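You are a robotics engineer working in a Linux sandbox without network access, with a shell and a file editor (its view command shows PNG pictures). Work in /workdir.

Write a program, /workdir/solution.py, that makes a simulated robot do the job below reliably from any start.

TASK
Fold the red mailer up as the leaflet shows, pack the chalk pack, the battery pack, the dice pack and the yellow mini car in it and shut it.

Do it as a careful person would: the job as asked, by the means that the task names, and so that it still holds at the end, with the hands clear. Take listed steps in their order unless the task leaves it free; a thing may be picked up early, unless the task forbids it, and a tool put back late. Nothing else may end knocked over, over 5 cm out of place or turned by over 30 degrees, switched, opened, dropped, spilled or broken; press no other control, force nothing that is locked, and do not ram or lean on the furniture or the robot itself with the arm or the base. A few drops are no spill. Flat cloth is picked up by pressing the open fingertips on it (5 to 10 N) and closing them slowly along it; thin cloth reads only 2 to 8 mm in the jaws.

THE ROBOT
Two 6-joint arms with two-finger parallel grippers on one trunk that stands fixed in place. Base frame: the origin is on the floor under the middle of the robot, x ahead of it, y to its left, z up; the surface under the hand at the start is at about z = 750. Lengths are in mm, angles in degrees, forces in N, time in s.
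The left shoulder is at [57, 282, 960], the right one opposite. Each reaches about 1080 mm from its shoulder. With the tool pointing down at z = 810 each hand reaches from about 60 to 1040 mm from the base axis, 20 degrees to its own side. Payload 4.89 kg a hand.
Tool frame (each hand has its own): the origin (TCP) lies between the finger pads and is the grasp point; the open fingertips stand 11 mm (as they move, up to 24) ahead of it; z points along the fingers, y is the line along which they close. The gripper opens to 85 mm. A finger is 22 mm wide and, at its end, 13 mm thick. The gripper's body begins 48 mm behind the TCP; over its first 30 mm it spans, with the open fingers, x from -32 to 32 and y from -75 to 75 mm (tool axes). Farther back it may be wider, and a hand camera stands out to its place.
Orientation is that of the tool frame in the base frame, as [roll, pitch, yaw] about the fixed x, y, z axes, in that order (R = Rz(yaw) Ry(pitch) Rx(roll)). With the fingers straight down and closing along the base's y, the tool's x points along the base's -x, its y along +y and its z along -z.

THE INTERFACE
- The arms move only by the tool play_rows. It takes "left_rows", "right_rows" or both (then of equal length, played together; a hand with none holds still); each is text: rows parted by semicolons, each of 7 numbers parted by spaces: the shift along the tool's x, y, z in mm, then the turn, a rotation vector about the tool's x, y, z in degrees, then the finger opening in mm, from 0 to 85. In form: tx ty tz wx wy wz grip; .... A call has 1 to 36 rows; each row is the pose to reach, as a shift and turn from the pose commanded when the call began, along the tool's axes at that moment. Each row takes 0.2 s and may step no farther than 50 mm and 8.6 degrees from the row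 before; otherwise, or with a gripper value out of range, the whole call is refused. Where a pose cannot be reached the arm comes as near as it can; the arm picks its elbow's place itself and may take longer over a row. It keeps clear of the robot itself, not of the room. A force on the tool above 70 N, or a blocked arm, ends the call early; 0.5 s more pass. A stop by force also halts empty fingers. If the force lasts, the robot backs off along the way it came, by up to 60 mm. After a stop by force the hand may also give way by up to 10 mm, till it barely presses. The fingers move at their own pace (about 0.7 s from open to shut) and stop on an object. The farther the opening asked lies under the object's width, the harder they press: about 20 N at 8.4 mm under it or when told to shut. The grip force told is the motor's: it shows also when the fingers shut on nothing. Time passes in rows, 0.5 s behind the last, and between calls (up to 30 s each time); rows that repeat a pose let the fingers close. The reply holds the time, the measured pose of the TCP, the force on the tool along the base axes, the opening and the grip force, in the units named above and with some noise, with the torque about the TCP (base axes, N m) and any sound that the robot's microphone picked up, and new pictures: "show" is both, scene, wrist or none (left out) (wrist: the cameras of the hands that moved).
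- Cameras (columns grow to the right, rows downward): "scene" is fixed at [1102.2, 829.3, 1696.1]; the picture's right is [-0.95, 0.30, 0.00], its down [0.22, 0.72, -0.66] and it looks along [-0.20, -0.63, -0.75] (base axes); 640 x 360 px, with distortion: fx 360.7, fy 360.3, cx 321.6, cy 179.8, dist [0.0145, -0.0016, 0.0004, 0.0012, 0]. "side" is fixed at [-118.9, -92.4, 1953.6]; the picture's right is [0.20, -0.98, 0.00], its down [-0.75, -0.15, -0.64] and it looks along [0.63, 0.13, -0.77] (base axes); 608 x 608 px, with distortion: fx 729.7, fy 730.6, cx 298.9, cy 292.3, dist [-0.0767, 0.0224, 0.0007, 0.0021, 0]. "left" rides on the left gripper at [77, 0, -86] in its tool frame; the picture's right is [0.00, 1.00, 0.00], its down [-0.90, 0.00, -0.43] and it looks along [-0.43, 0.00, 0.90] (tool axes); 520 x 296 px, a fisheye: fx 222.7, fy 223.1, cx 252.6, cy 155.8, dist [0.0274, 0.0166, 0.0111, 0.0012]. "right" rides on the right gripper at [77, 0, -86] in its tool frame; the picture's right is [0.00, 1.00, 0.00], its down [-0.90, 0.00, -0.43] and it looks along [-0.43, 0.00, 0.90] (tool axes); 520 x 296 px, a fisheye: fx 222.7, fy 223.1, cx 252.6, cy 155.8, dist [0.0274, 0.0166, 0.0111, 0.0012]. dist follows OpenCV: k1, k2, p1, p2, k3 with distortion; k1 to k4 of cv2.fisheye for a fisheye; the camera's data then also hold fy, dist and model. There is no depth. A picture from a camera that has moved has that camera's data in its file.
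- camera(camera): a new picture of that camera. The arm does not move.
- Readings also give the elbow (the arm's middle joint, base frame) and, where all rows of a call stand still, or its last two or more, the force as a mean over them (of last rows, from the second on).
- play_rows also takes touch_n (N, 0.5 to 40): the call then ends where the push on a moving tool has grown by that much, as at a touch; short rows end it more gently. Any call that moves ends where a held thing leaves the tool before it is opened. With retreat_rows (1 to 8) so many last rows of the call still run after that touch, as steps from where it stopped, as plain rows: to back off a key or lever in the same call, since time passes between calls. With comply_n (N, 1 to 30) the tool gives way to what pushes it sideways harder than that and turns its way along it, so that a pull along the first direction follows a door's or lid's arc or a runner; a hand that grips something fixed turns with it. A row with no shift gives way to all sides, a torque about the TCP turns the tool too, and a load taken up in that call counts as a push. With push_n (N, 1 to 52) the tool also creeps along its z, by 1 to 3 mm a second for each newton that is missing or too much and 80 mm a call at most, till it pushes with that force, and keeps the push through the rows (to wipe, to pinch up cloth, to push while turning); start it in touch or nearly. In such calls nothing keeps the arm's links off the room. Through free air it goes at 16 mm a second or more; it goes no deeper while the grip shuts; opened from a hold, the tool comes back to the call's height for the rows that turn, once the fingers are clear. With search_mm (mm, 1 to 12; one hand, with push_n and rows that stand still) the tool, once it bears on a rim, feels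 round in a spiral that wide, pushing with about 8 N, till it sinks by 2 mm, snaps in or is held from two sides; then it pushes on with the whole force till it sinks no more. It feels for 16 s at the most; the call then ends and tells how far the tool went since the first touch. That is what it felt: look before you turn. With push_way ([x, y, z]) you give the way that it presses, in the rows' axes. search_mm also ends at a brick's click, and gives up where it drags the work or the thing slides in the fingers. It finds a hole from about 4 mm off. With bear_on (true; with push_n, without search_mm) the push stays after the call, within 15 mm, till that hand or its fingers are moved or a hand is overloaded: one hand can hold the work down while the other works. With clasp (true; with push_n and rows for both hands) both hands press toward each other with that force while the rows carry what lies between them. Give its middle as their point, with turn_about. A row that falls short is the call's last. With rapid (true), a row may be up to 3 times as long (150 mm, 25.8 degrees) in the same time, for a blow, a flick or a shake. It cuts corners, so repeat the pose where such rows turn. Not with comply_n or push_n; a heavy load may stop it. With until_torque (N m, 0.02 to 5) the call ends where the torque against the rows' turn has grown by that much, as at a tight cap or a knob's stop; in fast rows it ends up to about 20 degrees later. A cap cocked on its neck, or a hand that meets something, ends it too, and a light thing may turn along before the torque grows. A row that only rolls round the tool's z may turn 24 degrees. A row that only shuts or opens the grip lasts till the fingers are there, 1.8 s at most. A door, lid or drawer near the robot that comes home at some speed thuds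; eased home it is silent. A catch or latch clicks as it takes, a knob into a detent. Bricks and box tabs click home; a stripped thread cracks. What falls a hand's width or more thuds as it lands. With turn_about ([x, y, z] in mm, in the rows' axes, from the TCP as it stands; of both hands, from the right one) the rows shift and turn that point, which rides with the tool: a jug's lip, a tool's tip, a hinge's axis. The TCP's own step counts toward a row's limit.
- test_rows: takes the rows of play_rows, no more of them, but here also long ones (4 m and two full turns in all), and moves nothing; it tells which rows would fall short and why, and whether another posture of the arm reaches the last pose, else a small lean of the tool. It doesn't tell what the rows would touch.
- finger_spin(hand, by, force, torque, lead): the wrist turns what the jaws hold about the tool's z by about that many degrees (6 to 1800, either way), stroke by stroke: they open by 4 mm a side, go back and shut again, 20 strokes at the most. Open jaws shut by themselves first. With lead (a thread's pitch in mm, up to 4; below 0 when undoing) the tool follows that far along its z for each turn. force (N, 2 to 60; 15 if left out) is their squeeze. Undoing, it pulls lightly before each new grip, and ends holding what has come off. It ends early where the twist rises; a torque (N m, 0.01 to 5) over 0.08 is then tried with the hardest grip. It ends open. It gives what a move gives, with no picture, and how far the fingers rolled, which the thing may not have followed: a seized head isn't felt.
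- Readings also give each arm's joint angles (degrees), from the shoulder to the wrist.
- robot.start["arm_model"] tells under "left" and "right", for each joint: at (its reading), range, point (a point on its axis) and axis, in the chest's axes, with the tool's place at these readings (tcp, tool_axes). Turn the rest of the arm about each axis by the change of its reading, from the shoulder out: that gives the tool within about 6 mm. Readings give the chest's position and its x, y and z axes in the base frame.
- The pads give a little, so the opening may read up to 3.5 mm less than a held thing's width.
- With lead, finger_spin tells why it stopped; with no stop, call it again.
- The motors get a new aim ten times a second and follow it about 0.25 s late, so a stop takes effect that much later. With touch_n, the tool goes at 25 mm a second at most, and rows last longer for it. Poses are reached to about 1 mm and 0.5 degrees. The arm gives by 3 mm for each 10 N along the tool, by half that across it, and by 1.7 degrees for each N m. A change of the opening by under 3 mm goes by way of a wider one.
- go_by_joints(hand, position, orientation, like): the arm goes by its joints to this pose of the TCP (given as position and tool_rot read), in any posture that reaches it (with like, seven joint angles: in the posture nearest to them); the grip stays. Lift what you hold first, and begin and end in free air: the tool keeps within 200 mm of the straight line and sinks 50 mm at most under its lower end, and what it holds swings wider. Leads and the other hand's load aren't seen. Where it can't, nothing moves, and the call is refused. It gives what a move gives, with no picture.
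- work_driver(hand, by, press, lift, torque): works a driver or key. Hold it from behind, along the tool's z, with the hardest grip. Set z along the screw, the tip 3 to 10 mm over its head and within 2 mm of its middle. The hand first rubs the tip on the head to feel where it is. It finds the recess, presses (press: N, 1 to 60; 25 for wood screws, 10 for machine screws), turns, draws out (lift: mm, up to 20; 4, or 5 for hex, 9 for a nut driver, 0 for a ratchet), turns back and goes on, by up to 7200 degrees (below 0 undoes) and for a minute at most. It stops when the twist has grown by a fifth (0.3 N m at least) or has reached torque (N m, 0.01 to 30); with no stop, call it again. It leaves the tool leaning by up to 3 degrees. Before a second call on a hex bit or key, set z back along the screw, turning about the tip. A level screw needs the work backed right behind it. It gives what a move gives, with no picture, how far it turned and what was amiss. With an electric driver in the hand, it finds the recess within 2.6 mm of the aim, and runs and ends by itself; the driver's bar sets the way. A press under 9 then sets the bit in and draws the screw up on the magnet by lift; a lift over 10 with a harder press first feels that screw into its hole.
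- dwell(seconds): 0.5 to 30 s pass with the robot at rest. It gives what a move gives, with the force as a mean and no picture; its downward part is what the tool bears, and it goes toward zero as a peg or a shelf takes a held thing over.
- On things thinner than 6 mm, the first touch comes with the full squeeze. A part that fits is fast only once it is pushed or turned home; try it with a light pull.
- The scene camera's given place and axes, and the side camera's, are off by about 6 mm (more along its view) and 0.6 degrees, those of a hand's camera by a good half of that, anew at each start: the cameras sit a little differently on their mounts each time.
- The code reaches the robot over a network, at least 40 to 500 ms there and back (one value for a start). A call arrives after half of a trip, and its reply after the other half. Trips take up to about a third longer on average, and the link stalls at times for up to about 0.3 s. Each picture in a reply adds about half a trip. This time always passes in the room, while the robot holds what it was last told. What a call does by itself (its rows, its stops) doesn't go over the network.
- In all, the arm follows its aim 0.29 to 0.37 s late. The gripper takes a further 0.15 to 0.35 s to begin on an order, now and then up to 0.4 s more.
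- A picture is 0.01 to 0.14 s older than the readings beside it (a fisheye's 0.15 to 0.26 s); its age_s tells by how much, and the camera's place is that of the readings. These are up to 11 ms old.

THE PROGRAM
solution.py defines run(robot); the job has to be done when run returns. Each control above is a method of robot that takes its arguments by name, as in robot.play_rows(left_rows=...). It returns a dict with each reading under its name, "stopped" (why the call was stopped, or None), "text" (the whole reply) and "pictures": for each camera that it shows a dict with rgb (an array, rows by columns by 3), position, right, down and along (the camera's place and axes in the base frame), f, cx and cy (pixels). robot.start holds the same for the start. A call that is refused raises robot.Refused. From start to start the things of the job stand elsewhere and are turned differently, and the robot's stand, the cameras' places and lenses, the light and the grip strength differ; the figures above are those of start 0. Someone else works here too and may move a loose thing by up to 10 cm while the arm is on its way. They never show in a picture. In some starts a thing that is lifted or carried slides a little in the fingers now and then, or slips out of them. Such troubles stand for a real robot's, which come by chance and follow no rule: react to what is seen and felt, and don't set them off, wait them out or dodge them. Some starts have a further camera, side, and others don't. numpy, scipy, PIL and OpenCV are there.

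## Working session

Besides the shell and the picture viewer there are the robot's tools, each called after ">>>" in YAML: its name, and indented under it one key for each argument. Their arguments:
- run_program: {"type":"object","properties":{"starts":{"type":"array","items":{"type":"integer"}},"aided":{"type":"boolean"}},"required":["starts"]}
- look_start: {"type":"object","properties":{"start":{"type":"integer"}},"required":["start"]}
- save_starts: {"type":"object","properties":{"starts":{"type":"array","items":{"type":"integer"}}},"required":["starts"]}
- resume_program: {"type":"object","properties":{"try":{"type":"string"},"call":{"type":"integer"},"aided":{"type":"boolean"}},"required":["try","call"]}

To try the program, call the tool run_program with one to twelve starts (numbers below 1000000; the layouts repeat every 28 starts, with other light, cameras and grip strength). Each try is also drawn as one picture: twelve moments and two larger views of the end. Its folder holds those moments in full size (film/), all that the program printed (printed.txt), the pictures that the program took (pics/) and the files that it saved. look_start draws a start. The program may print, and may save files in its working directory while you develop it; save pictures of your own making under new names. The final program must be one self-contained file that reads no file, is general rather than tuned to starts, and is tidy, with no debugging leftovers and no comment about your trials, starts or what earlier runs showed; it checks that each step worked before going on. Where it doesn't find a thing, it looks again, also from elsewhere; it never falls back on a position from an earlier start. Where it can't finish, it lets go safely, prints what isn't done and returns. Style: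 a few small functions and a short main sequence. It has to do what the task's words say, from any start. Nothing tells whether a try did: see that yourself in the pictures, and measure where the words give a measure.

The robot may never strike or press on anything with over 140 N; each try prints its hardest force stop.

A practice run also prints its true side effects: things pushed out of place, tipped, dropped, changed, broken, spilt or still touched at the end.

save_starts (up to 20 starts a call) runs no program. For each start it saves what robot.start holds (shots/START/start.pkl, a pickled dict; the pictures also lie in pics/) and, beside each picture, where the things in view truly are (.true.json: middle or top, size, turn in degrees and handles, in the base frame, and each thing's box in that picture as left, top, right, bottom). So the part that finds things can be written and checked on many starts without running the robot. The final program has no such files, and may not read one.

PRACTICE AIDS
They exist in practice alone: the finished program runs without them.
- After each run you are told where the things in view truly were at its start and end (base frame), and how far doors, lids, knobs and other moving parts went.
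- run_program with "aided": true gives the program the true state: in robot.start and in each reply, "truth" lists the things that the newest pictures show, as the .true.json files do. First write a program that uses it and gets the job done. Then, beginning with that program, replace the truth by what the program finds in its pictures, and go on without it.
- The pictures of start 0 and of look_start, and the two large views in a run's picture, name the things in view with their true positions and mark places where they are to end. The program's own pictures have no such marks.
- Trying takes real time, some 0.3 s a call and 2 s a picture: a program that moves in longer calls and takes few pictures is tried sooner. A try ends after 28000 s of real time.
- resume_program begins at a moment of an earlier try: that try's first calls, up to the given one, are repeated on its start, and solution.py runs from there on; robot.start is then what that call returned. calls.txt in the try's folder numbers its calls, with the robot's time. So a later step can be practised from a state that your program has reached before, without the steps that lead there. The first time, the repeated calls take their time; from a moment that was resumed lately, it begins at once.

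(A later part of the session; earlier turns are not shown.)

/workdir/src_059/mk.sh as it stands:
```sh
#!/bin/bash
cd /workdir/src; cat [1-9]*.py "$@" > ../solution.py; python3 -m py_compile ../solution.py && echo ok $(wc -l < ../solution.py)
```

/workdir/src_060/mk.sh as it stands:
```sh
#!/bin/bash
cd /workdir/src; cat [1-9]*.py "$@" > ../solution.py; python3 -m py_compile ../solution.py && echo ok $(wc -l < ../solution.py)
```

```bash
cd /workdir/src; cat 60_plan.py
```

```text
# ---------------------------------------------------------------- planning

PLENTY, SCANT, LIFT = 40.0, 13.0, 70.0
Way = namedtuple("Way", "hand work pin worth", defaults=[PLENTY])


class NoRoom(Trouble):
    """There is no place for the mailer at which a step leaves the margin that was asked for."""


def standing(rig, name):
    return posture(name, [rig.hands[name].aim]).balls


def free_gaps(rig, name, poses):
    """The least gaps that an arm on a path leaves to its limits, the other arm, the room, the mailer and the table."""
    arm = posture(name, poses)
    balls = arm.balls[0]
    card = rig.mailer.tree(rig.expected).query(rig.mailer.frame.inverse().apply(balls))[0]
    gaps = np.array([rig.room.gap(balls), card, balls[..., 2] - TABLE + 10]) - RADII
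    return np.r_[arm.slack.min(), gap_between(arm.balls, standing(rig, OTHER[name])) - 10, gaps.min((1, 2))]


def arched_path(name, start, goal, bulges, the_long_way):
    """Poses from start to goal, with the tool rolling the short or the long way round.

    The wrist swings round the shoulder.  It bulges out at either end, by a radius, a bearing and a height.
    """
    def twist(R):
        rest = axes(R[:, 2], X).T @ R
        return atan(rest[1, 0], rest[0, 0])

    def polar(pose):
        x, y, z = pose.backed(WRIST_TO_TCP).p - SHOULDER[name]
        return vec(np.hypot(x, y), atan(y, x), z)

    roll, ends = wrap(twist(goal.R) - twist(start.R)), np.array([polar(start), polar(goal)])
    roll -= the_long_way * np.copysign(360, roll)
    count, poses = 6 + int(max(abs(roll) / 30, np.ptp(ends[:, 1]) / 15)), []
    for t, out in [(0, 0), *((t, 1) for t in np.linspace(0, 1, count)), (1, 0)]:
        R = axes((1 - t) * start.R[:, 2] + t * goal.R[:, 2], X) @ turn(Z, twist(start.R) + t * roll)
        radius, bearing, height = (1 - t, t) @ (ends + out * bulges)
        wrist = Pose(SHOULDER[name] + radius * heading(bearing) + height * Z, R, start.grip + t * (goal.grip - start.grip))
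        poses.append(wrist.backed(-WRIST_TO_TCP))
    return poses


def clear_way(rig, name, goal, detours=0):
    """The shortest of several arched paths to the goal, and of so many odd ones, that keeps clear of everything."""
    hand, passable = rig.hands[name], []
    wanted = np.minimum(free_gaps(rig, name, [hand.aim]), free_gaps(rig, name, [goal])).clip(max=25) - 4
    plain = sorted((vec(out, 0, up) for up in (0, 50, 110, 180, 260) for out in (0, -70, -160, 90)), key=norm)
    odd = np.random.default_rng(0).uniform((-200, -25, 0), (250, 25, 330), (detours, 2, 3))
    for bulges, the_long_way in itertools.product([*plain, *sorted(odd, key=np.linalg.norm)], (False, True)):
        path = arched_path(name, hand.aim, goal, bulges, the_long_way)
        gaps = free_gaps(rig, name, between(path, 30, 20))
        if (gaps >= wanted).all():
            if hand.can_follow(path[1:]):
                return path
        elif (gaps > wanted.clip(max=0) - 5).all():
            passable.append(((wanted - gaps).max(), path))
    for _, path in sorted(passable, key=lambda pair: pair[0])[:8]:
        if hand.can_follow(path[1:]):
            return path
    raise Trouble(f"no clear way for the {name} hand")


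def viewpoint(target, bearing, tilt, distance):
    """The tool pose whose camera looks at the target from this side, tilt and distance."""
    R = leaning(heading(bearing), tilt - 10, heading(bearing))
    eye = target + distance * (heading(bearing) * sin(tilt) + Z * cos(tilt))
    return Pose(eye - R @ (77, 0, -86), R, 85)


def go_to_first(rig, name, poses, suits=lambda pose: True):
    """Take the hand to the first of the poses that suits and that it can get to."""
    for pose in poses:
        if free_gaps(rig, name, [pose]).min() > 25 and suits(pose):
            with contextlib.suppress(Trouble):
                rig.hands[name].arrive(*clear_way(rig, name, pose), frame=WORLD)
                return True
    return False


def watch(rig, name, suits=lambda pose: True):
    """Take the hand to its own side of the mailer, with its camera on it."""
    target = rig.mailer.frame.apply(vec(0, 30, 40))
    home = SHOULDER[name] - target
    outward = -1 if name == "left" else 1
    views = itertools.product((440, 540, 660), (10, -10, 30, -30, 55, -55, 80, -80), (42, 28, 55))
    return go_to_first(rig, name, (viewpoint(target, atan(home[1], home[0]) + outward * aside, tilt, distance)
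                                   for distance, aside, tilt in views), suits)


def parks(name):
    """Poses in which a hand is out of the way."""
    return [Pose(SHOULDER[name] + 380 * heading(bearing) + height * Z, axes(-Z, -heading(bearing)), 85)
            for height in (150, 330) for bearing in vec(0, 30, 60, 90) * (1 if name == "left" else -1)]


def make_room(rig, name, path):
    """Get the other hand out of the way of this one's path, given in the base frame, and if it can of its way there."""
    other, approach = OTHER[name], arched_path(name, rig.hands[name].aim, path[0], 0, False)
    for poses, gap in ((approach + path, 35), (path, 35), (path, 15), (path, 0)):
        def clear(pose, balls=posture(name, poses).balls, gap=gap):
            return gap_between(balls, posture(other, [pose]).balls)[0] > gap

        if clear(rig.hands[other].aim) or watch(rig, other, clear) or go_to_first(rig, other, parks(other), clear):
            return
    raise Trouble(f"the {other} hand cannot make room")


def rehearse(work, mailer):
    """The poses that tell whether a piece of work fits, and the points that need the table under them."""
    hand = Rehearsal()
    work(hand, mailer)
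    kept = hand.poses[:1]
    for pose in hand.poses:
        marks = np.array([(0, 0, -WRIST_TO_TCP), (80, 0, 0)])
        if min(norm(pose.apply(marks) - seen.apply(marks)).max() for seen in kept) > 15:
            kept.append(pose)
    return kept, np.array([0 * Z, *hand.footing])


def rate_ways(room, step, mailer, places):
    """The margin that each way of doing a step leaves, by way and place.  It counts only up to the way's worth."""
    rehearsals = {work: rehearse(work, mailer) for work in {way.work for way in step.ways}}
    card = mailer.tree(step.result)

    def rate(some):
        arms, margins = {}, []

        def arm(name, path):
            if (name, id(path)) not in arms:
                held = posture(name, path, some)
                margin = np.minimum(room.margin(held), PLENTY)
                fits = margin > 0
                margin[fits] = np.minimum(margin[fits], gap_to_card(card, held.balls[fits], some[fits]))
                arms[name, id(path)] = held.balls, margin
            return arms[name, id(path)]

        for way in step.ways:
            path, footing = rehearsals[way.work]
            worker, margin = arm(way.hand, path)
            margin = np.minimum(margin, room.support(placed(footing, some)).min(-1))
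            if way.pin:
                holder, holder_margin = arm(OTHER[way.hand], way.pin)
                margin = np.minimum(margin, holder_margin)
                fits = margin > 0
                margin[fits] = np.minimum(margin[fits], gap_between(worker[fits], holder[fits, -1:]))
            if step.errands:
                margin = np.minimum(margin, gap_to_card(card, posture(way.hand, step.errands).balls, some, FOREARM_ON))
            margins.append(np.minimum(margin, way.worth))
        return margins

    return in_batches(rate, places, 150)


def lies_clear(room, step, mailer, places):
    """How clear of everything the mailer lies before and after a step, by place."""
    return np.minimum(*(room.mailer_margin(shape, places) for shape in (mailer, mailer.bent(step.result))))


def ways_that_fit(rig, step, enough):
    """The ways in which a step can be done where the mailer lies, the roomiest first."""
    here = rig.mailer.place[None]
    if lies_clear(rig.room, step, rig.mailer, here)[0] < -5:
        return []
    margins = rate_ways(rig.room, step, rig.mailer, here)[:, 0]
    return [step.ways[i] for i in np.argsort(-margins, kind="stable") if margins[i] > enough]


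def best_next_place(rig, steps, places, effort, enough):
    """The index of the place at which the most of the coming steps fit well, for the least effort."""
    score, live, mailer, best = -effort / 150, np.flatnonzero(np.isfinite(effort)), rig.mailer, None
    for step in steps:
        live = live[lies_clear(rig.room, step, mailer, places[live]) > enough - 6]
        live = np.random.default_rng(0).permutation(live)[:4000]
        margins = np.atleast_2d(rate_ways(rig.room, step, mailer, places[live])).max(0)
        live, margins = live[margins > enough], margins[margins > enough]
        if not len(live):
            break
        score[live] += 5 + 6 * np.log(1.5 * margins / enough)
        best = max([*live, *([] if best is None else [best])], key=score.__getitem__)
        mailer = mailer.bent(step.result)
    if best is None:
        raise NoRoom("there is no room for it")
    return best


def grip_margin(rig, name, poses, places):
    """How far an arm in these poses stays from its limits, the room, the mailer and the other arm, by place."""
    def margin(some):
        arm = posture(name, poses, some)
        room = rig.room.margin(arm)
        fits = room > -20
        idle = np.max([gap_between(arm.balls[fits], balls[None, None]) for balls in parked], 0)
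        room[fits] = np.min([room[fits], gap_to_card(card, arm.balls[fits], some[fits]), idle], 0)
        return room

    card, parked = rig.mailer.tree(), posture(OTHER[name], parks(OTHER[name])[1::2]).balls[0]
    return in_batches(margin, places, 2000)


def move_graph(rig, places, grips, lift, enough):
    """The moves between the places of a lattice, in one layer for each grip and a first one for having let go.

    Mailer and arm have to keep a margin, unless they have less of it already.  Tight places cost more,
    and so do those over the board, where the mailer has to be lifted.
    """
    def where(mask, function):
        values = np.full(len(listed), -np.inf)
        values[mask] = function(listed[mask])
        return values

    listed, here = places.reshape(-1, 3), rig.mailer.place[None]
    near = (rig.room.support(at_height(listed[:, :2], TABLE)) > 40) & (abs(listed - here)[:, :2].max(1) < 390)
    clear = where(near, lambda some: rig.room.mailer_margin(rig.mailer, some))
    aloft = where(near, lambda some: rig.room.mailer_margin(rig.mailer, some, lift > 0))
    least = min(enough * .75 - 2, rig.room.mailer_margin(rig.mailer, here)[0] - 2)
    wanted = np.clip(max(grip_margin(rig, *grip, here)[0] for grip in grips) - 3, -15, 2.75 * enough - 6)
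    node, links = np.arange(len(listed)).reshape(places.shape[:3]), []
    for layer, (name, (before, grip)) in enumerate(grips, 1):
        margin = where(aloft > least, lambda some: grip_margin(rig, name, [grip, grip.shifted(lift * Z)], some))
        held, offset = margin > wanted, layer * len(listed)
        toll = 1 + np.clip(5 - np.minimum(aloft, margin) / 5, 0, 20) ** 2 / 2 + 8 * (clear <= least)
        a = np.flatnonzero(where(held & (clear > least), lambda some: grip_margin(rig, name, [before], some)) > wanted)
        links.append((np.full(len(a), 250.0), a, a + offset))
        a = np.flatnonzero(held)
        for shift in ((1, 0, 0), (0, 1, 0), (0, 0, 1), (1, 1, 0), (1, -1, 0)):
            b = np.roll(node, shift, (0, 1, 2)).ravel()[a]
            links.append((20 * norm(vec(*shift)) * (toll[a] + toll[b])[held[b]] / 2, a[held[b]] + offset, b[held[b]] + offset))
    lengths, *ends = map(np.concatenate, zip(*links))
    return sparse.csr_matrix((lengths, ends), (len(listed) * (len(grips) + 1),) * 2)


def route(rig, steps, grips, flat, shunned, enough):
    """The legs, each a grip and a row of places, by which the mailer is best moved for the coming steps."""
    offsets, turns = np.arange(-400, 401, 10 if flat else 20), [0] if flat else np.arange(-180, 180, 10)
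    places = np.stack(np.meshgrid(offsets, offsets, turns, indexing="ij"), -1) + rig.mailer.place
    listed = places.reshape(-1, 3)
    start = apart(listed, rig.mailer.place).argmin()
    effort, before = sparse.csgraph.dijkstra(move_graph(rig, places, grips, 0 if flat else LIFT, enough), False, start, True)
    effort = effort[:len(listed)] + 900 * np.any([apart(listed, place) < 100 for place in shunned], 0)
    effort[start] = np.inf
    nodes = [best_next_place(rig, steps, listed, effort, enough + 4)]
    while nodes[0] != start:
        nodes.insert(0, before[nodes[0]])
    return [(grips[layer - 1], listed[[node % len(listed) for node in leg]])
            for layer, leg in itertools.groupby(nodes, lambda node: node // len(listed)) if layer]


def smoothed(track):
    """Closely spaced places along a track, which start and end gently."""
    track = np.c_[track[:, :2], np.unwrap(track[:, 2], period=360)]
    return ndimage.uniform_filter1d(np.repeat(track[[0, *range(len(track)), -1]], 4, 0), 8, 0, mode="nearest")[3:-2]
```

```bash
cd /workdir/src; ./mk.sh dev.py
```

```text
ok 2081
```

>>> run_program:
  starts: [68,67,26,85,88,89,90,93,94,97,99,101]
  aided: true

```text
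start 68: the program ran to its end; ended at 1812 s after 863 calls; force stops 0; side effects: none; picture: runs/061_start68/film.png
truly, at the start (base frame, mm): red mailer middle [430.0, 515.0, 751.0], turned 48.0 degrees; chalk pack middle [564.0, 241.0, 767.0], turned -167.0 degrees; red mailer inside top [427.0, 518.0, 753.0], turned 48.0 degrees; battery pack middle [584.0, 174.0, 767.0], turned -160.0 degrees; dice pack middle [604.0, 107.0, 768.0], turned -154.0 degrees; yellow mini car middle [544.0, 309.0, 769.0], turned -170.0 degrees; red mailer front wall middle [494.0, 458.0, 751.0], turned to 0.0 degrees (shut 90.0, open 0.0); red mailer back wall middle [366.0, 573.0, 751.0], turned to -0.0 degrees (shut 90.0, open 0.0); red mailer left outer wall middle [342.0, 416.0, 751.0], turned to -0.0 degrees (shut 90.0, open 0.0); red mailer left front ear middle [410.0, 366.0, 751.0], turned to -0.0 degrees (shut 90.0, open 0.0); red mailer left back ear middle [284.0, 479.0, 751.0], turned to 0.0 degrees (shut 90.0, open 0.0); red mailer left wall top middle [320.0, 391.0, 751.0], turned to 0.0 degrees (shut 90.0, open 0.0); red mailer right outer wall middle [519.0, 614.0, 751.0], turned to -0.0 degrees (shut 90.0, open 0.0); red mailer right front ear middle [577.0, 551.0, 751.0], turned to -0.0 degrees (shut 90.0, open 0.0); red mailer left inner wall middle [298.0, 367.0, 751.0], turned to 0.0 degrees (shut 90.0, open 0.0); red mailer right back ear middle [451.0, 664.0, 751.0], turned to 0.0 degrees (shut 90.0, open 0.0)
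truly, at the end (base frame, mm): red mailer middle [374.0, 256.0, 751.0], turned 127.0 degrees; chalk pack middle [408.0, 204.0, 761.0], turned 37.0 degrees; red mailer inside top [371.0, 253.0, 753.0], turned 127.0 degrees; yellow mini car middle [345.0, 285.0, 763.0], turned 37.0 degrees; red mailer right wall top middle [313.0, 336.0, 811.0], turned to 89.5 degrees (shut 90.0, open 0.0); red mailer right front ear middle [339.0, 355.0, 780.0], turned to 89.5 degrees (shut 90.0, open 0.0); red mailer right lid wing middle [319.0, 327.0, 787.0], turned to 96.5 degrees (shut 90.0, open 0.0); red mailer right outer wall middle [311.0, 338.0, 781.0], turned to 89.5 degrees (shut 90.0, open 0.0); red mailer right inner wall middle [316.0, 333.0, 782.0], turned to 89.8 degrees (shut 90.0, open 0.0); red mailer lid middle [374.0, 256.0, 808.0], turned to 91.1 degrees (shut 90.0, open 0.0); red mailer left wall top middle [435.0, 176.0, 811.0], turned to 89.0 degrees (shut 90.0, open 0.0); red mailer right back ear middle [289.0, 317.0, 779.0], turned to 89.5 degrees (shut 90.0, open 0.0); red mailer left back ear middle [410.0, 158.0, 779.0], turned to 89.5 degrees (shut 90.0, open 0.0); red mailer front wall middle [419.0, 290.0, 781.0], turned to 89.0 degrees (shut 90.0, open 0.0); red mailer tuck flap middle [417.0, 289.0, 780.0], turned to 88.5 degrees (shut 90.0, open 0.0); red mailer back wall middle [330.0, 222.0, 781.0], turned to 91.3 degrees (shut 90.0, open 0.0)
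truly, parts that move: red mailer front wall turns from 90 (shut) to 0 (open) degrees: 0 at the start, 0 to 160 on the way, 89 at the end; red mailer back wall turns from 90 (shut) to 0 (open) degrees: -0 at the start, -0 to 160.3 on the way, 91.3 at the end; red mailer left outer wall turns from 90 (shut) to 0 (open) degrees: -0 at the start, -0 to 90.4 on the way, 89.5 at the end; red mailer left front ear turns from 90 (shut) to 0 (open) degrees: -0 at the start, -75.2 to 153.2 on the way, 89.5 at the end; red mailer left back ear turns from 90 (shut) to 0 (open) degrees: 0 at the start, -76.2 to 152.4 on the way, 89.5 at the end; red mailer left wall top turns from 90 (shut) to 0 (open) degrees: 0 at the start, -0.1 to 97.9 on the way, 89 at the end; red mailer right outer wall turns from 90 (shut) to 0 (open) degrees: -0 at the start, -0.1 to 90.5 on the way, 89.5 at the end; red mailer right front ear turns from 90 (shut) to 0 (open) degrees: -0 at the start, -75.2 to 154.1 on the way, 89.5 at the end
The mailer is folded, packed and shut.

start 67: the program ran to its end; ended at 2168 s after 955 calls; force stops 2, the hardest at 70 N; side effects: none; picture: runs/061_start67/film.png
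truly, at the start (base frame, mm): red mailer middle [354.0, 506.0, 751.0], turned -97.0 degrees; chalk pack middle [452.0, 175.0, 767.0], turned 82.0 degrees; red mailer inside top [358.0, 506.0, 753.0], turned -97.0 degrees; battery pack middle [382.0, 181.0, 767.0], turned 89.0 degrees; dice pack middle [312.0, 186.0, 768.0], turned 95.0 degrees; yellow mini car middle [522.0, 170.0, 769.0], turned 80.0 degrees; red mailer back wall middle [439.0, 496.0, 751.0], turned to -0.0 degrees (shut 90.0, open 0.0); red mailer left back ear middle [453.0, 620.0, 751.0], turned to 0.0 degrees (shut 90.0, open 0.0); red mailer left lid wing middle [537.0, 598.0, 751.0], turned to 0.0 degrees (shut 90.0, open 0.0); red mailer lid middle [523.0, 485.0, 751.0], turned to -0.0 degrees (shut 90.0, open 0.0); red mailer left outer wall middle [370.0, 638.0, 751.0], turned to -0.0 degrees (shut 90.0, open 0.0); red mailer left wall top middle [374.0, 671.0, 751.0], turned to 0.0 degrees (shut 90.0, open 0.0); red mailer left inner wall middle [378.0, 703.0, 751.0], turned to 0.0 degrees (shut 90.0, open 0.0); red mailer tuck flap middle [603.0, 475.0, 751.0], turned to -0.0 degrees (shut 90.0, open 0.0); goods board middle [417.0, 178.0, 754.0], turned 86.0 degrees; red mailer right back ear middle [422.0, 372.0, 751.0], turned to 0.0 degrees (shut 90.0, open 0.0)
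truly, at the end (base frame, mm): red mailer middle [436.0, 368.0, 751.0], turned -38.0 degrees; chalk pack middle [388.0, 407.0, 761.0], turned 51.0 degrees; red mailer inside top [438.0, 371.0, 753.0], turned -38.0 degrees; battery pack middle [414.0, 388.0, 761.0], turned 52.0 degrees; dice pack middle [433.0, 371.0, 762.0], turned 52.0 degrees; yellow mini car middle [469.0, 349.0, 763.0], turned 51.0 degrees; red mailer left wall top middle [357.0, 430.0, 811.0], turned to 87.9 degrees (shut 90.0, open 0.0); red mailer right wall top middle [514.0, 306.0, 810.0], turned to 93.9 degrees (shut 90.0, open 0.0); red mailer lid middle [436.0, 368.0, 808.0], turned to 91.1 degrees (shut 90.0, open 0.0); red mailer front wall middle [400.0, 323.0, 781.0], turned to 89.0 degrees (shut 90.0, open 0.0); red mailer tuck flap middle [402.0, 326.0, 780.0], turned to 88.4 degrees (shut 90.0, open 0.0); red mailer right front ear middle [494.0, 281.0, 780.0], turned to 89.5 degrees (shut 90.0, open 0.0); red mailer right lid wing middle [506.0, 313.0, 787.0], turned to 96.8 degrees (shut 90.0, open 0.0); goods board middle [417.0, 178.0, 754.0], turned 86.0 degrees; red mailer left lid wing middle [365.0, 424.0, 787.0], turned to 94.9 degrees (shut 90.0, open 0.0); red mailer right inner wall middle [511.0, 308.0, 781.0], turned to 85.4 degrees (shut 90.0, open 0.0)
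truly, parts that move: red mailer back wall turns from 90 (shut) to 0 (open) degrees: -0 at the start, -0 to 160.3 on the way, 91.3 at the end; red mailer left back ear turns from 90 (shut) to 0 (open) degrees: 0 at the start, -76.3 to 146.7 on the way, 89.5 at the end; red mailer left lid wing turns from 90 (shut) to 0 (open) degrees: 0 at the start, 0 to 160.7 on the way, 94.9 at the end; red mailer lid turns from 90 (shut) to 0 (open) degrees: -0 at the start, -38.1 to 91.2 on the way, 91.1 at the end; red mailer left outer wall turns from 90 (shut) to 0 (open) degrees: -0 at the start, -0.1 to 90.4 on the way, 89.5 at the end; red mailer left wall top turns from 90 (shut) to 0 (open) degrees: 0 at the start, -0.1 to 98.5 on the way, 87.9 at the end; red mailer left inner wall turns from 90 (shut) to 0 (open) degrees: 0 at the start, -0.1 to 108.9 on the way, 91.4 at the end; red mailer tuck flap turns from 90 (shut) to 0 (open) degrees: -0 at the start, -0.7 to 111.8 on the way, 88.4 at the end
raise the front wall: the left arm was stopped: stopped in row 5 (right hand): the force on the tool passed its limit at 70 N (the readings are from after the stop); the commanded pose is now the measured one
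fold the right lid wing: the left arm was stopped: stopped in row 5 (right hand): the force on the tool passed its limit at 70 N (the readings are from after the stop); the commanded pose is now the measured one
fold the left lid wing: the right hand fell short
The mailer is folded, packed and shut.

start 26: the program ran to its end; ended at 1431 s after 850 calls; force stops 0; side effects: none; picture: runs/061_start26/film.png
truly, at the start (base frame, mm): red mailer middle [743.0, 236.0, 751.0], turned -121.0 degrees; chalk pack middle [624.0, -155.0, 767.0], turned 131.0 degrees; red mailer inside top [747.0, 234.0, 753.0], turned -121.0 degrees; battery pack middle [573.0, -203.0, 767.0], turned 137.0 degrees; dice pack middle [522.0, -252.0, 768.0], turned 143.0 degrees; yellow mini car middle [674.0, -107.0, 769.0], turned 128.0 degrees; red mailer right front ear middle [606.0, 173.0, 751.0], turned to -0.0 degrees (shut 90.0, open 0.0); red mailer right outer wall middle [675.0, 122.0, 751.0], turned to -0.0 degrees (shut 90.0, open 0.0); red mailer front wall middle [670.0, 280.0, 751.0], turned to 0.0 degrees (shut 90.0, open 0.0); red mailer right wall top middle [658.0, 94.0, 751.0], turned to 0.0 degrees (shut 90.0, open 0.0); goods board middle [598.0, -179.0, 754.0], turned 134.0 degrees; red mailer right inner wall middle [641.0, 66.0, 751.0], turned to 0.0 degrees (shut 90.0, open 0.0); red mailer right back ear middle [751.0, 85.0, 751.0], turned to 0.0 degrees (shut 90.0, open 0.0); red mailer back wall middle [817.0, 192.0, 751.0], turned to -0.0 degrees (shut 90.0, open 0.0); red mailer left front ear middle [735.0, 387.0, 751.0], turned to -0.0 degrees (shut 90.0, open 0.0); red mailer left outer wall middle [812.0, 350.0, 751.0],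 turned to -0.0 degrees (shut 90.0, open 0.0)
truly, at the end (base frame, mm): red mailer middle [657.0, 112.0, 751.0], turned -64.0 degrees; chalk pack middle [630.0, 165.0, 761.0], turned -154.0 degrees; red mailer inside top [661.0, 114.0, 753.0], turned -64.0 degrees; battery pack middle [646.0, 137.0, 761.0], turned -154.0 degrees; dice pack middle [659.0, 115.0, 762.0], turned -154.0 degrees; yellow mini car middle [682.0, 80.0, 763.0], turned 26.0 degrees; red mailer left wall top middle [612.0, 202.0, 810.0], turned to 91.1 degrees (shut 90.0, open 0.0); red mailer right wall top middle [702.0, 22.0, 810.0], turned to 91.7 degrees (shut 90.0, open 0.0); red mailer left lid wing middle [617.0, 194.0, 787.0], turned to 92.9 degrees (shut 90.0, open 0.0); red mailer left front ear middle [584.0, 187.0, 780.0], turned to 89.5 degrees (shut 90.0, open 0.0); red mailer left outer wall middle [611.0, 205.0, 781.0], turned to 89.5 degrees (shut 90.0, open 0.0); red mailer left inner wall middle [614.0, 198.0, 781.0], turned to 88.2 degrees (shut 90.0, open 0.0); red mailer lid middle [657.0, 112.0, 808.0], turned to 91.1 degrees (shut 90.0, open 0.0); red mailer left back ear middle [640.0, 215.0, 779.0], turned to 89.5 degrees (shut 90.0, open 0.0); red mailer right front ear middle [673.0, 8.0, 780.0], turned to 89.5 degrees (shut 90.0, open 0.0); red mailer front wall middle [606.0, 87.0, 781.0], turned to 89.0 degrees (shut 90.0, open 0.0)
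truly, parts that move: red mailer right front ear turns from 90 (shut) to 0 (open) degrees: -0 at the start, -68 to 154.8 on the way, 89.5 at the end; red mailer right outer wall turns from 90 (shut) to 0 (open) degrees: -0 at the start, -0.1 to 90.4 on the way, 89.5 at the end; red mailer front wall turns from 90 (shut) to 0 (open) degrees: 0 at the start, 0 to 157.7 on the way, 89 at the end; red mailer right wall top turns from 90 (shut) to 0 (open) degrees: 0 at the start, -0.1 to 98.4 on the way, 91.7 at the end; red mailer right inner wall turns from 90 (shut) to 0 (open) degrees: 0 at the start, -0.1 to 109.1 on the way, 87.6 at the end; red mailer right back ear turns from 90 (shut) to 0 (open) degrees: 0 at the start, -67.7 to 149.1 on the way, 89.5 at the end; red mailer back wall turns from 90 (shut) to 0 (open) degrees: -0 at the start, -0 to 157.6 on the way, 91.3 at the end; red mailer left front ear turns from 90 (shut) to 0 (open) degrees: -0 at the start, -68 to 156.1 on the way, 89.5 at the end
pack the yellow mini car: the yellow mini car has slipped out
The mailer is folded, packed and shut.

start 85: the program ran to its end; ended at 1372 s after 778 calls; force stops 0; side effects: none; picture: runs/061_start85/film.png
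truly, at the start (base frame, mm): red mailer middle [664.0, 185.0, 751.0], turned -135.0 degrees; chalk pack middle [592.0, -312.0, 767.0], turned -14.0 degrees; red mailer inside top [667.0, 182.0, 753.0], turned -135.0 degrees; battery pack middle [605.0, -243.0, 767.0], turned -7.0 degrees; dice pack middle [618.0, -174.0, 768.0], turned -1.0 degrees; yellow mini car middle [579.0, -380.0, 769.0], turned -17.0 degrees; red mailer back wall middle [725.0, 124.0, 751.0], turned to -0.0 degrees (shut 90.0, open 0.0); red mailer right outer wall middle [570.0, 91.0, 751.0], turned to -0.0 degrees (shut 90.0, open 0.0); red mailer front wall middle [604.0, 245.0, 751.0], turned to -0.0 degrees (shut 90.0, open 0.0); red mailer right back ear middle [636.0, 37.0, 751.0], turned to 0.0 degrees (shut 90.0, open 0.0); red mailer right wall top middle [547.0, 67.0, 751.0], turned to 0.0 degrees (shut 90.0, open 0.0); red mailer right front ear middle [516.0, 156.0, 751.0], turned to -0.0 degrees (shut 90.0, open 0.0); red mailer lid middle [785.0, 64.0, 751.0], turned to -0.0 degrees (shut 90.0, open 0.0); red mailer right inner wall middle [524.0, 45.0, 751.0], turned to 0.0 degrees (shut 90.0, open 0.0); red mailer left outer wall middle [758.0, 279.0, 751.0], turned to -0.0 degrees (shut 90.0, open 0.0); red mailer right lid wing middle [705.0, -17.0, 751.0], turned to 0.0 degrees (shut 90.0, open 0.0)
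truly, at the end (base frame, mm): red mailer middle [611.0, 56.0, 751.0], turned -79.0 degrees; chalk pack middle [598.0, 118.0, 761.0], turned 11.0 degrees; red mailer inside top [615.0, 57.0, 753.0], turned -79.0 degrees; battery pack middle [608.0, 87.0, 761.0], turned 11.0 degrees; dice pack middle [614.0, 62.0, 762.0], turned 11.0 degrees; yellow mini car middle [627.0, 17.0, 763.0], turned 11.0 degrees; red mailer left wall top middle [592.0, 154.0, 810.0], turned to 90.9 degrees (shut 90.0, open 0.0); red mailer right wall top middle [631.0, -42.0, 811.0], turned to 90.1 degrees (shut 90.0, open 0.0); red mailer left front ear middle [560.0, 148.0, 780.0], turned to 89.5 degrees (shut 90.0, open 0.0); red mailer left lid wing middle [594.0, 144.0, 787.0], turned to 97.3 degrees (shut 90.0, open 0.0); red mailer right front ear middle [600.0, -49.0, 780.0], turned to 89.5 degrees (shut 90.0, open 0.0); red mailer left outer wall middle [591.0, 157.0, 781.0], turned to 89.5 degrees (shut 90.0, open 0.0); red mailer left inner wall middle [592.0, 150.0, 781.0], turned to 88.4 degrees (shut 90.0, open 0.0); red mailer lid middle [612.0, 56.0, 808.0], turned to 91.1 degrees (shut 90.0, open 0.0); red mailer right lid wing middle [630.0, -31.0, 787.0], turned to 98.4 degrees (shut 90.0, open 0.0); red mailer right outer wall middle [632.0, -46.0, 781.0], turned to 89.5 degrees (shut 90.0, open 0.0)
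truly, parts that move: red mailer back wall turns from 90 (shut) to 0 (open) degrees: -0 at the start, -0 to 157.8 on the way, 91.3 at the end; red mailer right outer wall turns from 90 (shut) to 0 (open) degrees: -0 at the start, -0.1 to 90.5 on the way, 89.5 at the end; red mailer front wall turns from 90 (shut) to 0 (open) degrees: -0 at the start, -0 to 158.4 on the way, 89 at the end; red mailer right back ear turns from 90 (shut) to 0 (open) degrees: 0 at the start, -68.2 to 147.1 on the way, 89.5 at the end; red mailer right wall top turns from 90 (shut) to 0 (open) degrees: 0 at the start, 0 to 98.3 on the way, 90.1 at the end; red mailer right front ear turns from 90 (shut) to 0 (open) degrees: -0 at the start, -70.2 to 156.2 on the way, 89.5 at the end; red mailer lid turns from 90 (shut) to 0 (open) degrees: -0 at the start, -37 to 91.2 on the way, 91.1 at the end; red mailer right inner wall turns from 90 (shut) to 0 (open) degrees: 0 at the start, 0 to 109 on the way, 89.2 at the end
pack the chalk pack: the chalk pack has slipped out
The mailer is folded, packed and shut.

start 88: the program ran to its end; ended at 1578 s after 807 calls; force stops 0; side effects: none; picture: runs/061_start88/film.png
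truly, at the start (base frame, mm): red mailer middle [695.0, 305.0, 751.0], turned -160.0 degrees; chalk pack middle [410.0, -36.0, 767.0], turned -50.0 degrees; red mailer inside top [696.0, 302.0, 753.0], turned -160.0 degrees; battery pack middle [460.0, 12.0, 767.0], turned -43.0 degrees; dice pack middle [511.0, 61.0, 768.0], turned -37.0 degrees; yellow mini car middle [359.0, -84.0, 769.0], turned -52.0 degrees; red mailer front wall middle [666.0, 386.0, 751.0], turned to 0.0 degrees (shut 90.0, open 0.0); goods board middle [435.0, -12.0, 754.0], turned -46.0 degrees; red mailer right front ear middle [549.0, 343.0, 751.0], turned to -0.0 degrees (shut 90.0, open 0.0); red mailer left front ear middle [784.0, 427.0, 751.0], turned to -0.0 degrees (shut 90.0, open 0.0); red mailer right outer wall middle [570.0, 260.0, 751.0], turned to -0.0 degrees (shut 90.0, open 0.0); red mailer right lid wing middle [646.0, 106.0, 751.0], turned to 0.0 degrees (shut 90.0, open 0.0); red mailer left outer wall middle [820.0, 350.0, 751.0], turned to -0.0 degrees (shut 90.0, open 0.0); red mailer right wall top middle [539.0, 249.0, 751.0], turned to 0.0 degrees (shut 90.0, open 0.0); red mailer left wall top middle [851.0, 362.0, 751.0], turned to 0.0 degrees (shut 90.0, open 0.0); red mailer right inner wall middle [508.0, 238.0, 751.0], turned to 0.0 degrees (shut 90.0, open 0.0)
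truly, at the end (base frame, mm): red mailer middle [636.0, 171.0, 751.0], turned -70.0 degrees; red mailer inside top [639.0, 173.0, 753.0], turned -70.0 degrees; dice pack middle [638.0, 178.0, 762.0], turned 19.0 degrees; red mailer left wall top middle [602.0, 266.0, 810.0], turned to 92.1 degrees (shut 90.0, open 0.0); red mailer right wall top middle [669.0, 77.0, 810.0], turned to 93.7 degrees (shut 90.0, open 0.0); red mailer left front ear middle [572.0, 255.0, 780.0], turned to 89.5 degrees (shut 90.0, open 0.0); red mailer left lid wing middle [606.0, 255.0, 787.0], turned to 97.2 degrees (shut 90.0, open 0.0); red mailer left outer wall middle [601.0, 269.0, 781.0], turned to 89.5 degrees (shut 90.0, open 0.0); red mailer left inner wall middle [603.0, 262.0, 781.0], turned to 87.2 degrees (shut 90.0, open 0.0); red mailer right front ear middle [639.0, 66.0, 780.0], turned to 89.5 degrees (shut 90.0, open 0.0); red mailer lid middle [636.0, 171.0, 808.0], turned to 91.2 degrees (shut 90.0, open 0.0); red mailer right lid wing middle [666.0, 88.0, 787.0], turned to 97.9 degrees (shut 90.0, open 0.0); red mailer right outer wall middle [670.0, 74.0, 781.0], turned to 89.5 degrees (shut 90.0, open 0.0); red mailer right inner wall middle [668.0, 81.0, 781.0], turned to 85.6 degrees (shut 90.0, open 0.0); red mailer left back ear middle [631.0, 276.0, 779.0], turned to 89.5 degrees (shut 90.0, open 0.0); red mailer front wall middle [582.0, 152.0, 781.0], turned to 89.1 degrees (shut 90.0, open 0.0)
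truly, parts that move: red mailer front wall turns from 90 (shut) to 0 (open) degrees: 0 at the start, 0 to 158.2 on the way, 89.1 at the end; red mailer right front ear turns from 90 (shut) to 0 (open) degrees: -0 at the start, -69.7 to 154.6 on the way, 89.5 at the end; red mailer left front ear turns from 90 (shut) to 0 (open) degrees: -0 at the start, -69.7 to 152.1 on the way, 89.5 at the end; red mailer right outer wall turns from 90 (shut) to 0 (open) degrees: -0 at the start, -0.1 to 90.4 on the way, 89.5 at the end; red mailer right lid wing turns from 90 (shut) to 0 (open) degrees: 0 at the start, -13.8 to 164.4 on the way, 97.9 at the end; red mailer left outer wall turns from 90 (shut) to 0 (open) degrees: -0 at the start, -0 to 90.4 on the way, 89.5 at the end; red mailer right wall top turns from 90 (shut) to 0 (open) degrees: 0 at the start, 0 to 98.6 on the way, 93.7 at the end; red mailer left wall top turns from 90 (shut) to 0 (open) degrees: 0 at the start, -0.1 to 98.9 on the way, 92.1 at the end
fold the front wall: something is in the way of the holding hand
The mailer is folded, packed and shut.

start 89: the program ran to its end; ended at 1334 s after 765 calls; force stops 0; side effects: none; picture: runs/061_start89/film.png
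truly, at the start (base frame, mm): red mailer middle [695.0, 159.0, 751.0], turned -129.0 degrees; chalk pack middle [640.0, -231.0, 767.0], turned 43.0 degrees; red mailer inside top [698.0, 156.0, 753.0], turned -129.0 degrees; battery pack middle [589.0, -183.0, 767.0], turned 49.0 degrees; dice pack middle [538.0, -135.0, 768.0], turned 56.0 degrees; yellow mini car middle [690.0, -280.0, 769.0], turned 40.0 degrees; red mailer right front ear middle [550.0, 116.0, 751.0], turned to -0.0 degrees (shut 90.0, open 0.0); goods board middle [614.0, -207.0, 754.0], turned 46.0 degrees; red mailer right outer wall middle [611.0, 56.0, 751.0], turned to -0.0 degrees (shut 90.0, open 0.0); red mailer right wall top middle [590.0, 30.0, 751.0], turned to 0.0 degrees (shut 90.0, open 0.0); red mailer front wall middle [629.0, 213.0, 751.0], turned to 0.0 degrees (shut 90.0, open 0.0); red mailer right inner wall middle [569.0, 5.0, 751.0], turned to 0.0 degrees (shut 90.0, open 0.0); red mailer right back ear middle [681.0, 8.0, 751.0], turned to 0.0 degrees (shut 90.0, open 0.0); red mailer back wall middle [762.0, 104.0, 751.0], turned to -0.0 degrees (shut 90.0, open 0.0); red mailer left front ear middle [709.0, 309.0, 751.0], turned to -0.0 degrees (shut 90.0, open 0.0); red mailer left outer wall middle [779.0, 261.0, 751.0], turned to -0.0 degrees (shut 90.0, open 0.0)
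truly, at the end (base frame, mm): red mailer middle [669.0, 90.0, 751.0], turned -69.0 degrees; chalk pack middle [651.0, 150.0, 761.0], turned 20.0 degrees; red mailer inside top [673.0, 92.0, 753.0], turned -69.0 degrees; battery pack middle [662.0, 120.0, 761.0], turned 20.0 degrees; dice pack middle [674.0, 97.0, 762.0], turned 20.0 degrees; yellow mini car middle [690.0, 54.0, 763.0], turned 20.0 degrees; red mailer left wall top middle [634.0, 184.0, 810.0], turned to 92.1 degrees (shut 90.0, open 0.0); red mailer right wall top middle [705.0, -3.0, 810.0], turned to 92.4 degrees (shut 90.0, open 0.0); red mailer left front ear middle [604.0, 173.0, 780.0], turned to 89.5 degrees (shut 90.0, open 0.0); red mailer left lid wing middle [639.0, 174.0, 787.0], turned to 97.4 degrees (shut 90.0, open 0.0); red mailer left outer wall middle [633.0, 187.0, 781.0], turned to 89.5 degrees (shut 90.0, open 0.0); red mailer left inner wall middle [636.0, 181.0, 781.0], turned to 87.2 degrees (shut 90.0, open 0.0); red mailer lid middle [670.0, 91.0, 808.0], turned to 91.3 degrees (shut 90.0, open 0.0); red mailer right front ear middle [675.0, -15.0, 780.0], turned to 89.5 degrees (shut 90.0, open 0.0); red mailer front wall middle [616.0, 70.0, 781.0], turned to 89.2 degrees (shut 90.0, open 0.0); red mailer right lid wing middle [701.0, 7.0, 787.0], turned to 96.9 degrees (shut 90.0, open 0.0)
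truly, parts that move: red mailer right front ear turns from 90 (shut) to 0 (open) degrees: -0 at the start, -68.2 to 152.2 on the way, 89.5 at the end; red mailer right outer wall turns from 90 (shut) to 0 (open) degrees: -0 at the start, -0 to 90.4 on the way, 89.5 at the end; red mailer right wall top turns from 90 (shut) to 0 (open) degrees: 0 at the start, 0 to 98.7 on the way, 92.4 at the end; red mailer front wall turns from 90 (shut) to 0 (open) degrees: 0 at the start, 0 to 157.8 on the way, 89.2 at the end; red mailer right inner wall turns from 90 (shut) to 0 (open) degrees: 0 at the start, 0 to 109.2 on the way, 86.9 at the end; red mailer right back ear turns from 90 (shut) to 0 (open) degrees: 0 at the start, -68.6 to 143.3 on the way, 89.5 at the end; red mailer back wall turns from 90 (shut) to 0 (open) degrees: -0 at the start, -0 to 157.9 on the way, 91.1 at the end; red mailer left front ear turns from 90 (shut) to 0 (open) degrees: -0 at the start, -68.2 to 150.2 on the way, 89.5 at the end
The mailer is folded, packed and shut.

start 90: the program ran to its end; ended at 1547 s after 865 calls; force stops 0; side effects: none; picture: runs/061_start90/film.png
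truly, at the start (base frame, mm): red mailer middle [764.0, 57.0, 751.0], turned -167.0 degrees; chalk pack middle [639.0, -378.0, 767.0], turned -6.0 degrees; red mailer inside top [764.0, 53.0, 753.0], turned -167.0 degrees; battery pack middle [642.0, -308.0, 767.0], turned 1.0 degrees; dice pack middle [646.0, -238.0, 768.0], turned 7.0 degrees; yellow mini car middle [636.0, -448.0, 769.0], turned -9.0 degrees; goods board middle [641.0, -343.0, 754.0], turned -3.0 degrees; red mailer right front ear middle [622.0, 110.0, 751.0], turned to -0.0 degrees (shut 90.0, open 0.0); red mailer right inner wall middle [571.0, 11.0, 751.0], turned to 0.0 degrees (shut 90.0, open 0.0); red mailer right wall top middle [602.0, 18.0, 751.0], turned to 0.0 degrees (shut 90.0, open 0.0); red mailer right outer wall middle [634.0, 26.0, 751.0], turned to -0.0 degrees (shut 90.0, open 0.0); red mailer front wall middle [744.0, 140.0, 751.0], turned to 0.0 degrees (shut 90.0, open 0.0); red mailer right back ear middle [662.0, -54.0, 751.0], turned to 0.0 degrees (shut 90.0, open 0.0); red mailer right lid wing middle [693.0, -136.0, 751.0], turned to 0.0 degrees (shut 90.0, open 0.0); red mailer back wall middle [784.0, -27.0, 751.0], turned to -0.0 degrees (shut 90.0, open 0.0)
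truly, at the end (base frame, mm): red mailer middle [632.0, 16.0, 751.0], turned 41.0 degrees; chalk pack middle [587.0, -21.0, 761.0], turned 131.0 degrees; red mailer inside top [629.0, 19.0, 753.0], turned 41.0 degrees; battery pack middle [608.0, 2.0, 761.0], turned 131.0 degrees; dice pack middle [628.0, 19.0, 762.0], turned 131.0 degrees; yellow mini car middle [658.0, 47.0, 763.0], turned 131.0 degrees; red mailer left wall top middle [556.0, -50.0, 811.0], turned to 90.1 degrees (shut 90.0, open 0.0); red mailer left lid wing middle [564.0, -42.0, 787.0], turned to 96.0 degrees (shut 90.0, open 0.0); red mailer left outer wall middle [553.0, -52.0, 781.0], turned to 89.5 degrees (shut 90.0, open 0.0); red mailer left inner wall middle [559.0, -47.0, 782.0], turned to 89.2 degrees (shut 90.0, open 0.0); red mailer left front ear middle [577.0, -74.0, 780.0], turned to 89.5 degrees (shut 90.0, open 0.0); red mailer left back ear middle [536.0, -26.0, 779.0], turned to 89.5 degrees (shut 90.0, open 0.0); red mailer lid middle [631.0, 16.0, 808.0], turned to 91.1 degrees (shut 90.0, open 0.0); red mailer back wall middle [595.0, 58.0, 781.0], turned to 91.3 degrees (shut 90.0, open 0.0); red mailer front wall middle [669.0, -27.0, 781.0], turned to 89.1 degrees (shut 90.0, open 0.0); red mailer tuck flap middle [667.0, -25.0, 780.0], turned to 88.5 degrees (shut 90.0, open 0.0)
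truly, parts that move: red mailer right front ear turns from 90 (shut) to 0 (open) degrees: -0 at the start, -69.5 to 151.3 on the way, 89.5 at the end; red mailer right inner wall turns from 90 (shut) to 0 (open) degrees: 0 at the start, 0 to 110 on the way, 87.4 at the end; red mailer right wall top turns from 90 (shut) to 0 (open) degrees: 0 at the start, -0.1 to 98.8 on the way, 91.9 at the end; red mailer right outer wall turns from 90 (shut) to 0 (open) degrees: -0 at the start, -0 to 90.4 on the way, 89.5 at the end; red mailer front wall turns from 90 (shut) to 0 (open) degrees: 0 at the start, 0 to 158.2 on the way, 89.1 at the end; red mailer right back ear turns from 90 (shut) to 0 (open) degrees: 0 at the start, -68.1 to 148.6 on the way, 89.5 at the end; red mailer right lid wing turns from 90 (shut) to 0 (open) degrees: 0 at the start, -0.6 to 162.7 on the way, 96 at the end; red mailer back wall turns from 90 (shut) to 0 (open) degrees: -0 at the start, -0 to 157.7 on the way, 91.3 at the end
fold the back wall: the lid is still flat
The mailer is folded, packed and shut.

start 93: the program ran to its end; ended at 1392 s after 814 calls; force stops 0; side effects: none; picture: runs/061_start93/film.png
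truly, at the start (base frame, mm): red mailer middle [736.0, 168.0, 751.0], turned -152.0 degrees; chalk pack middle [512.0, -197.0, 767.0], turned 113.0 degrees; red mailer inside top [738.0, 165.0, 753.0], turned -152.0 degrees; battery pack middle [449.0, -228.0, 767.0], turned 119.0 degrees; dice pack middle [386.0, -258.0, 768.0], turned 126.0 degrees; yellow mini car middle [575.0, -166.0, 769.0], turned 110.0 degrees; red mailer right front ear middle [586.0, 183.0, 751.0], turned to -0.0 degrees (shut 90.0, open 0.0); red mailer right wall top middle [590.0, 89.0, 751.0], turned to 0.0 degrees (shut 90.0, open 0.0); red mailer right inner wall middle [562.0, 74.0, 751.0], turned to 0.0 degrees (shut 90.0, open 0.0); red mailer right outer wall middle [619.0, 105.0, 751.0], turned to -0.0 degrees (shut 90.0, open 0.0); red mailer right back ear middle [666.0, 34.0, 751.0], turned to 0.0 degrees (shut 90.0, open 0.0); red mailer front wall middle [695.0, 243.0, 751.0], turned to 0.0 degrees (shut 90.0, open 0.0); red mailer back wall middle [777.0, 92.0, 751.0], turned to -0.0 degrees (shut 90.0, open 0.0); goods board middle [481.0, -212.0, 754.0], turned 116.0 degrees; red mailer right lid wing middle [717.0, -37.0, 751.0], turned to 0.0 degrees (shut 90.0, open 0.0); red mailer left front ear middle [805.0, 302.0, 751.0], turned to -0.0 degrees (shut 90.0, open 0.0)
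truly, at the end (base frame, mm): red mailer middle [649.0, 81.0, 751.0], turned -73.0 degrees; chalk pack middle [634.0, 138.0, 761.0], turned -163.0 degrees; red mailer inside top [653.0, 82.0, 753.0], turned -73.0 degrees; battery pack middle [643.0, 107.0, 761.0], turned -163.0 degrees; dice pack middle [654.0, 84.0, 762.0], turned -162.0 degrees; yellow mini car middle [669.0, 45.0, 763.0], turned -163.0 degrees; red mailer left wall top middle [620.0, 177.0, 811.0], turned to 90.0 degrees (shut 90.0, open 0.0); red mailer right wall top middle [678.0, -15.0, 810.0], turned to 92.5 degrees (shut 90.0, open 0.0); red mailer left front ear middle [589.0, 168.0, 780.0], turned to 89.5 degrees (shut 90.0, open 0.0); red mailer left lid wing middle [624.0, 166.0, 787.0], turned to 99.9 degrees (shut 90.0, open 0.0); red mailer left outer wall middle [619.0, 180.0, 781.0], turned to 89.5 degrees (shut 90.0, open 0.0); red mailer left inner wall middle [621.0, 173.0, 782.0], turned to 89.3 degrees (shut 90.0, open 0.0); red mailer right front ear middle [648.0, -24.0, 780.0], turned to 89.5 degrees (shut 90.0, open 0.0); red mailer lid middle [650.0, 81.0, 808.0], turned to 91.6 degrees (shut 90.0, open 0.0); red mailer right lid wing middle [676.0, -4.0, 787.0], turned to 97.6 degrees (shut 90.0, open 0.0); red mailer left back ear middle [650.0, 186.0, 779.0], turned to 89.5 degrees (shut 90.0, open 0.0)
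truly, parts that move: red mailer right front ear turns from 90 (shut) to 0 (open) degrees: -0 at the start, -68.5 to 154.3 on the way, 89.5 at the end; red mailer right wall top turns from 90 (shut) to 0 (open) degrees: 0 at the start, 0 to 93.9 on the way, 92.5 at the end; red mailer right inner wall turns from 90 (shut) to 0 (open) degrees: 0 at the start, 0 to 109.8 on the way, 86.8 at the end; red mailer right outer wall turns from 90 (shut) to 0 (open) degrees: -0 at the start, -0.5 to 90.4 on the way, 89.5 at the end; red mailer right back ear turns from 90 (shut) to 0 (open) degrees: 0 at the start, -73.5 to 0 on the way, -69.7 at the end; red mailer front wall turns from 90 (shut) to 0 (open) degrees: 0 at the start, 0 to 157.9 on the way, 89.5 at the end; red mailer back wall turns from 90 (shut) to 0 (open) degrees: -0 at the start, -0 to 159.4 on the way, 90.8 at the end; red mailer right lid wing turns from 90 (shut) to 0 (open) degrees: 0 at the start, -10.7 to 163.2 on the way, 97.6 at the end
fold the front wall: something is in the way of the holding hand
The mailer is folded, packed and shut.

start 94: the program ran to its end; ended at 1342 s after 773 calls; force stops 0; side effects: none; picture: runs/061_start94/film.png
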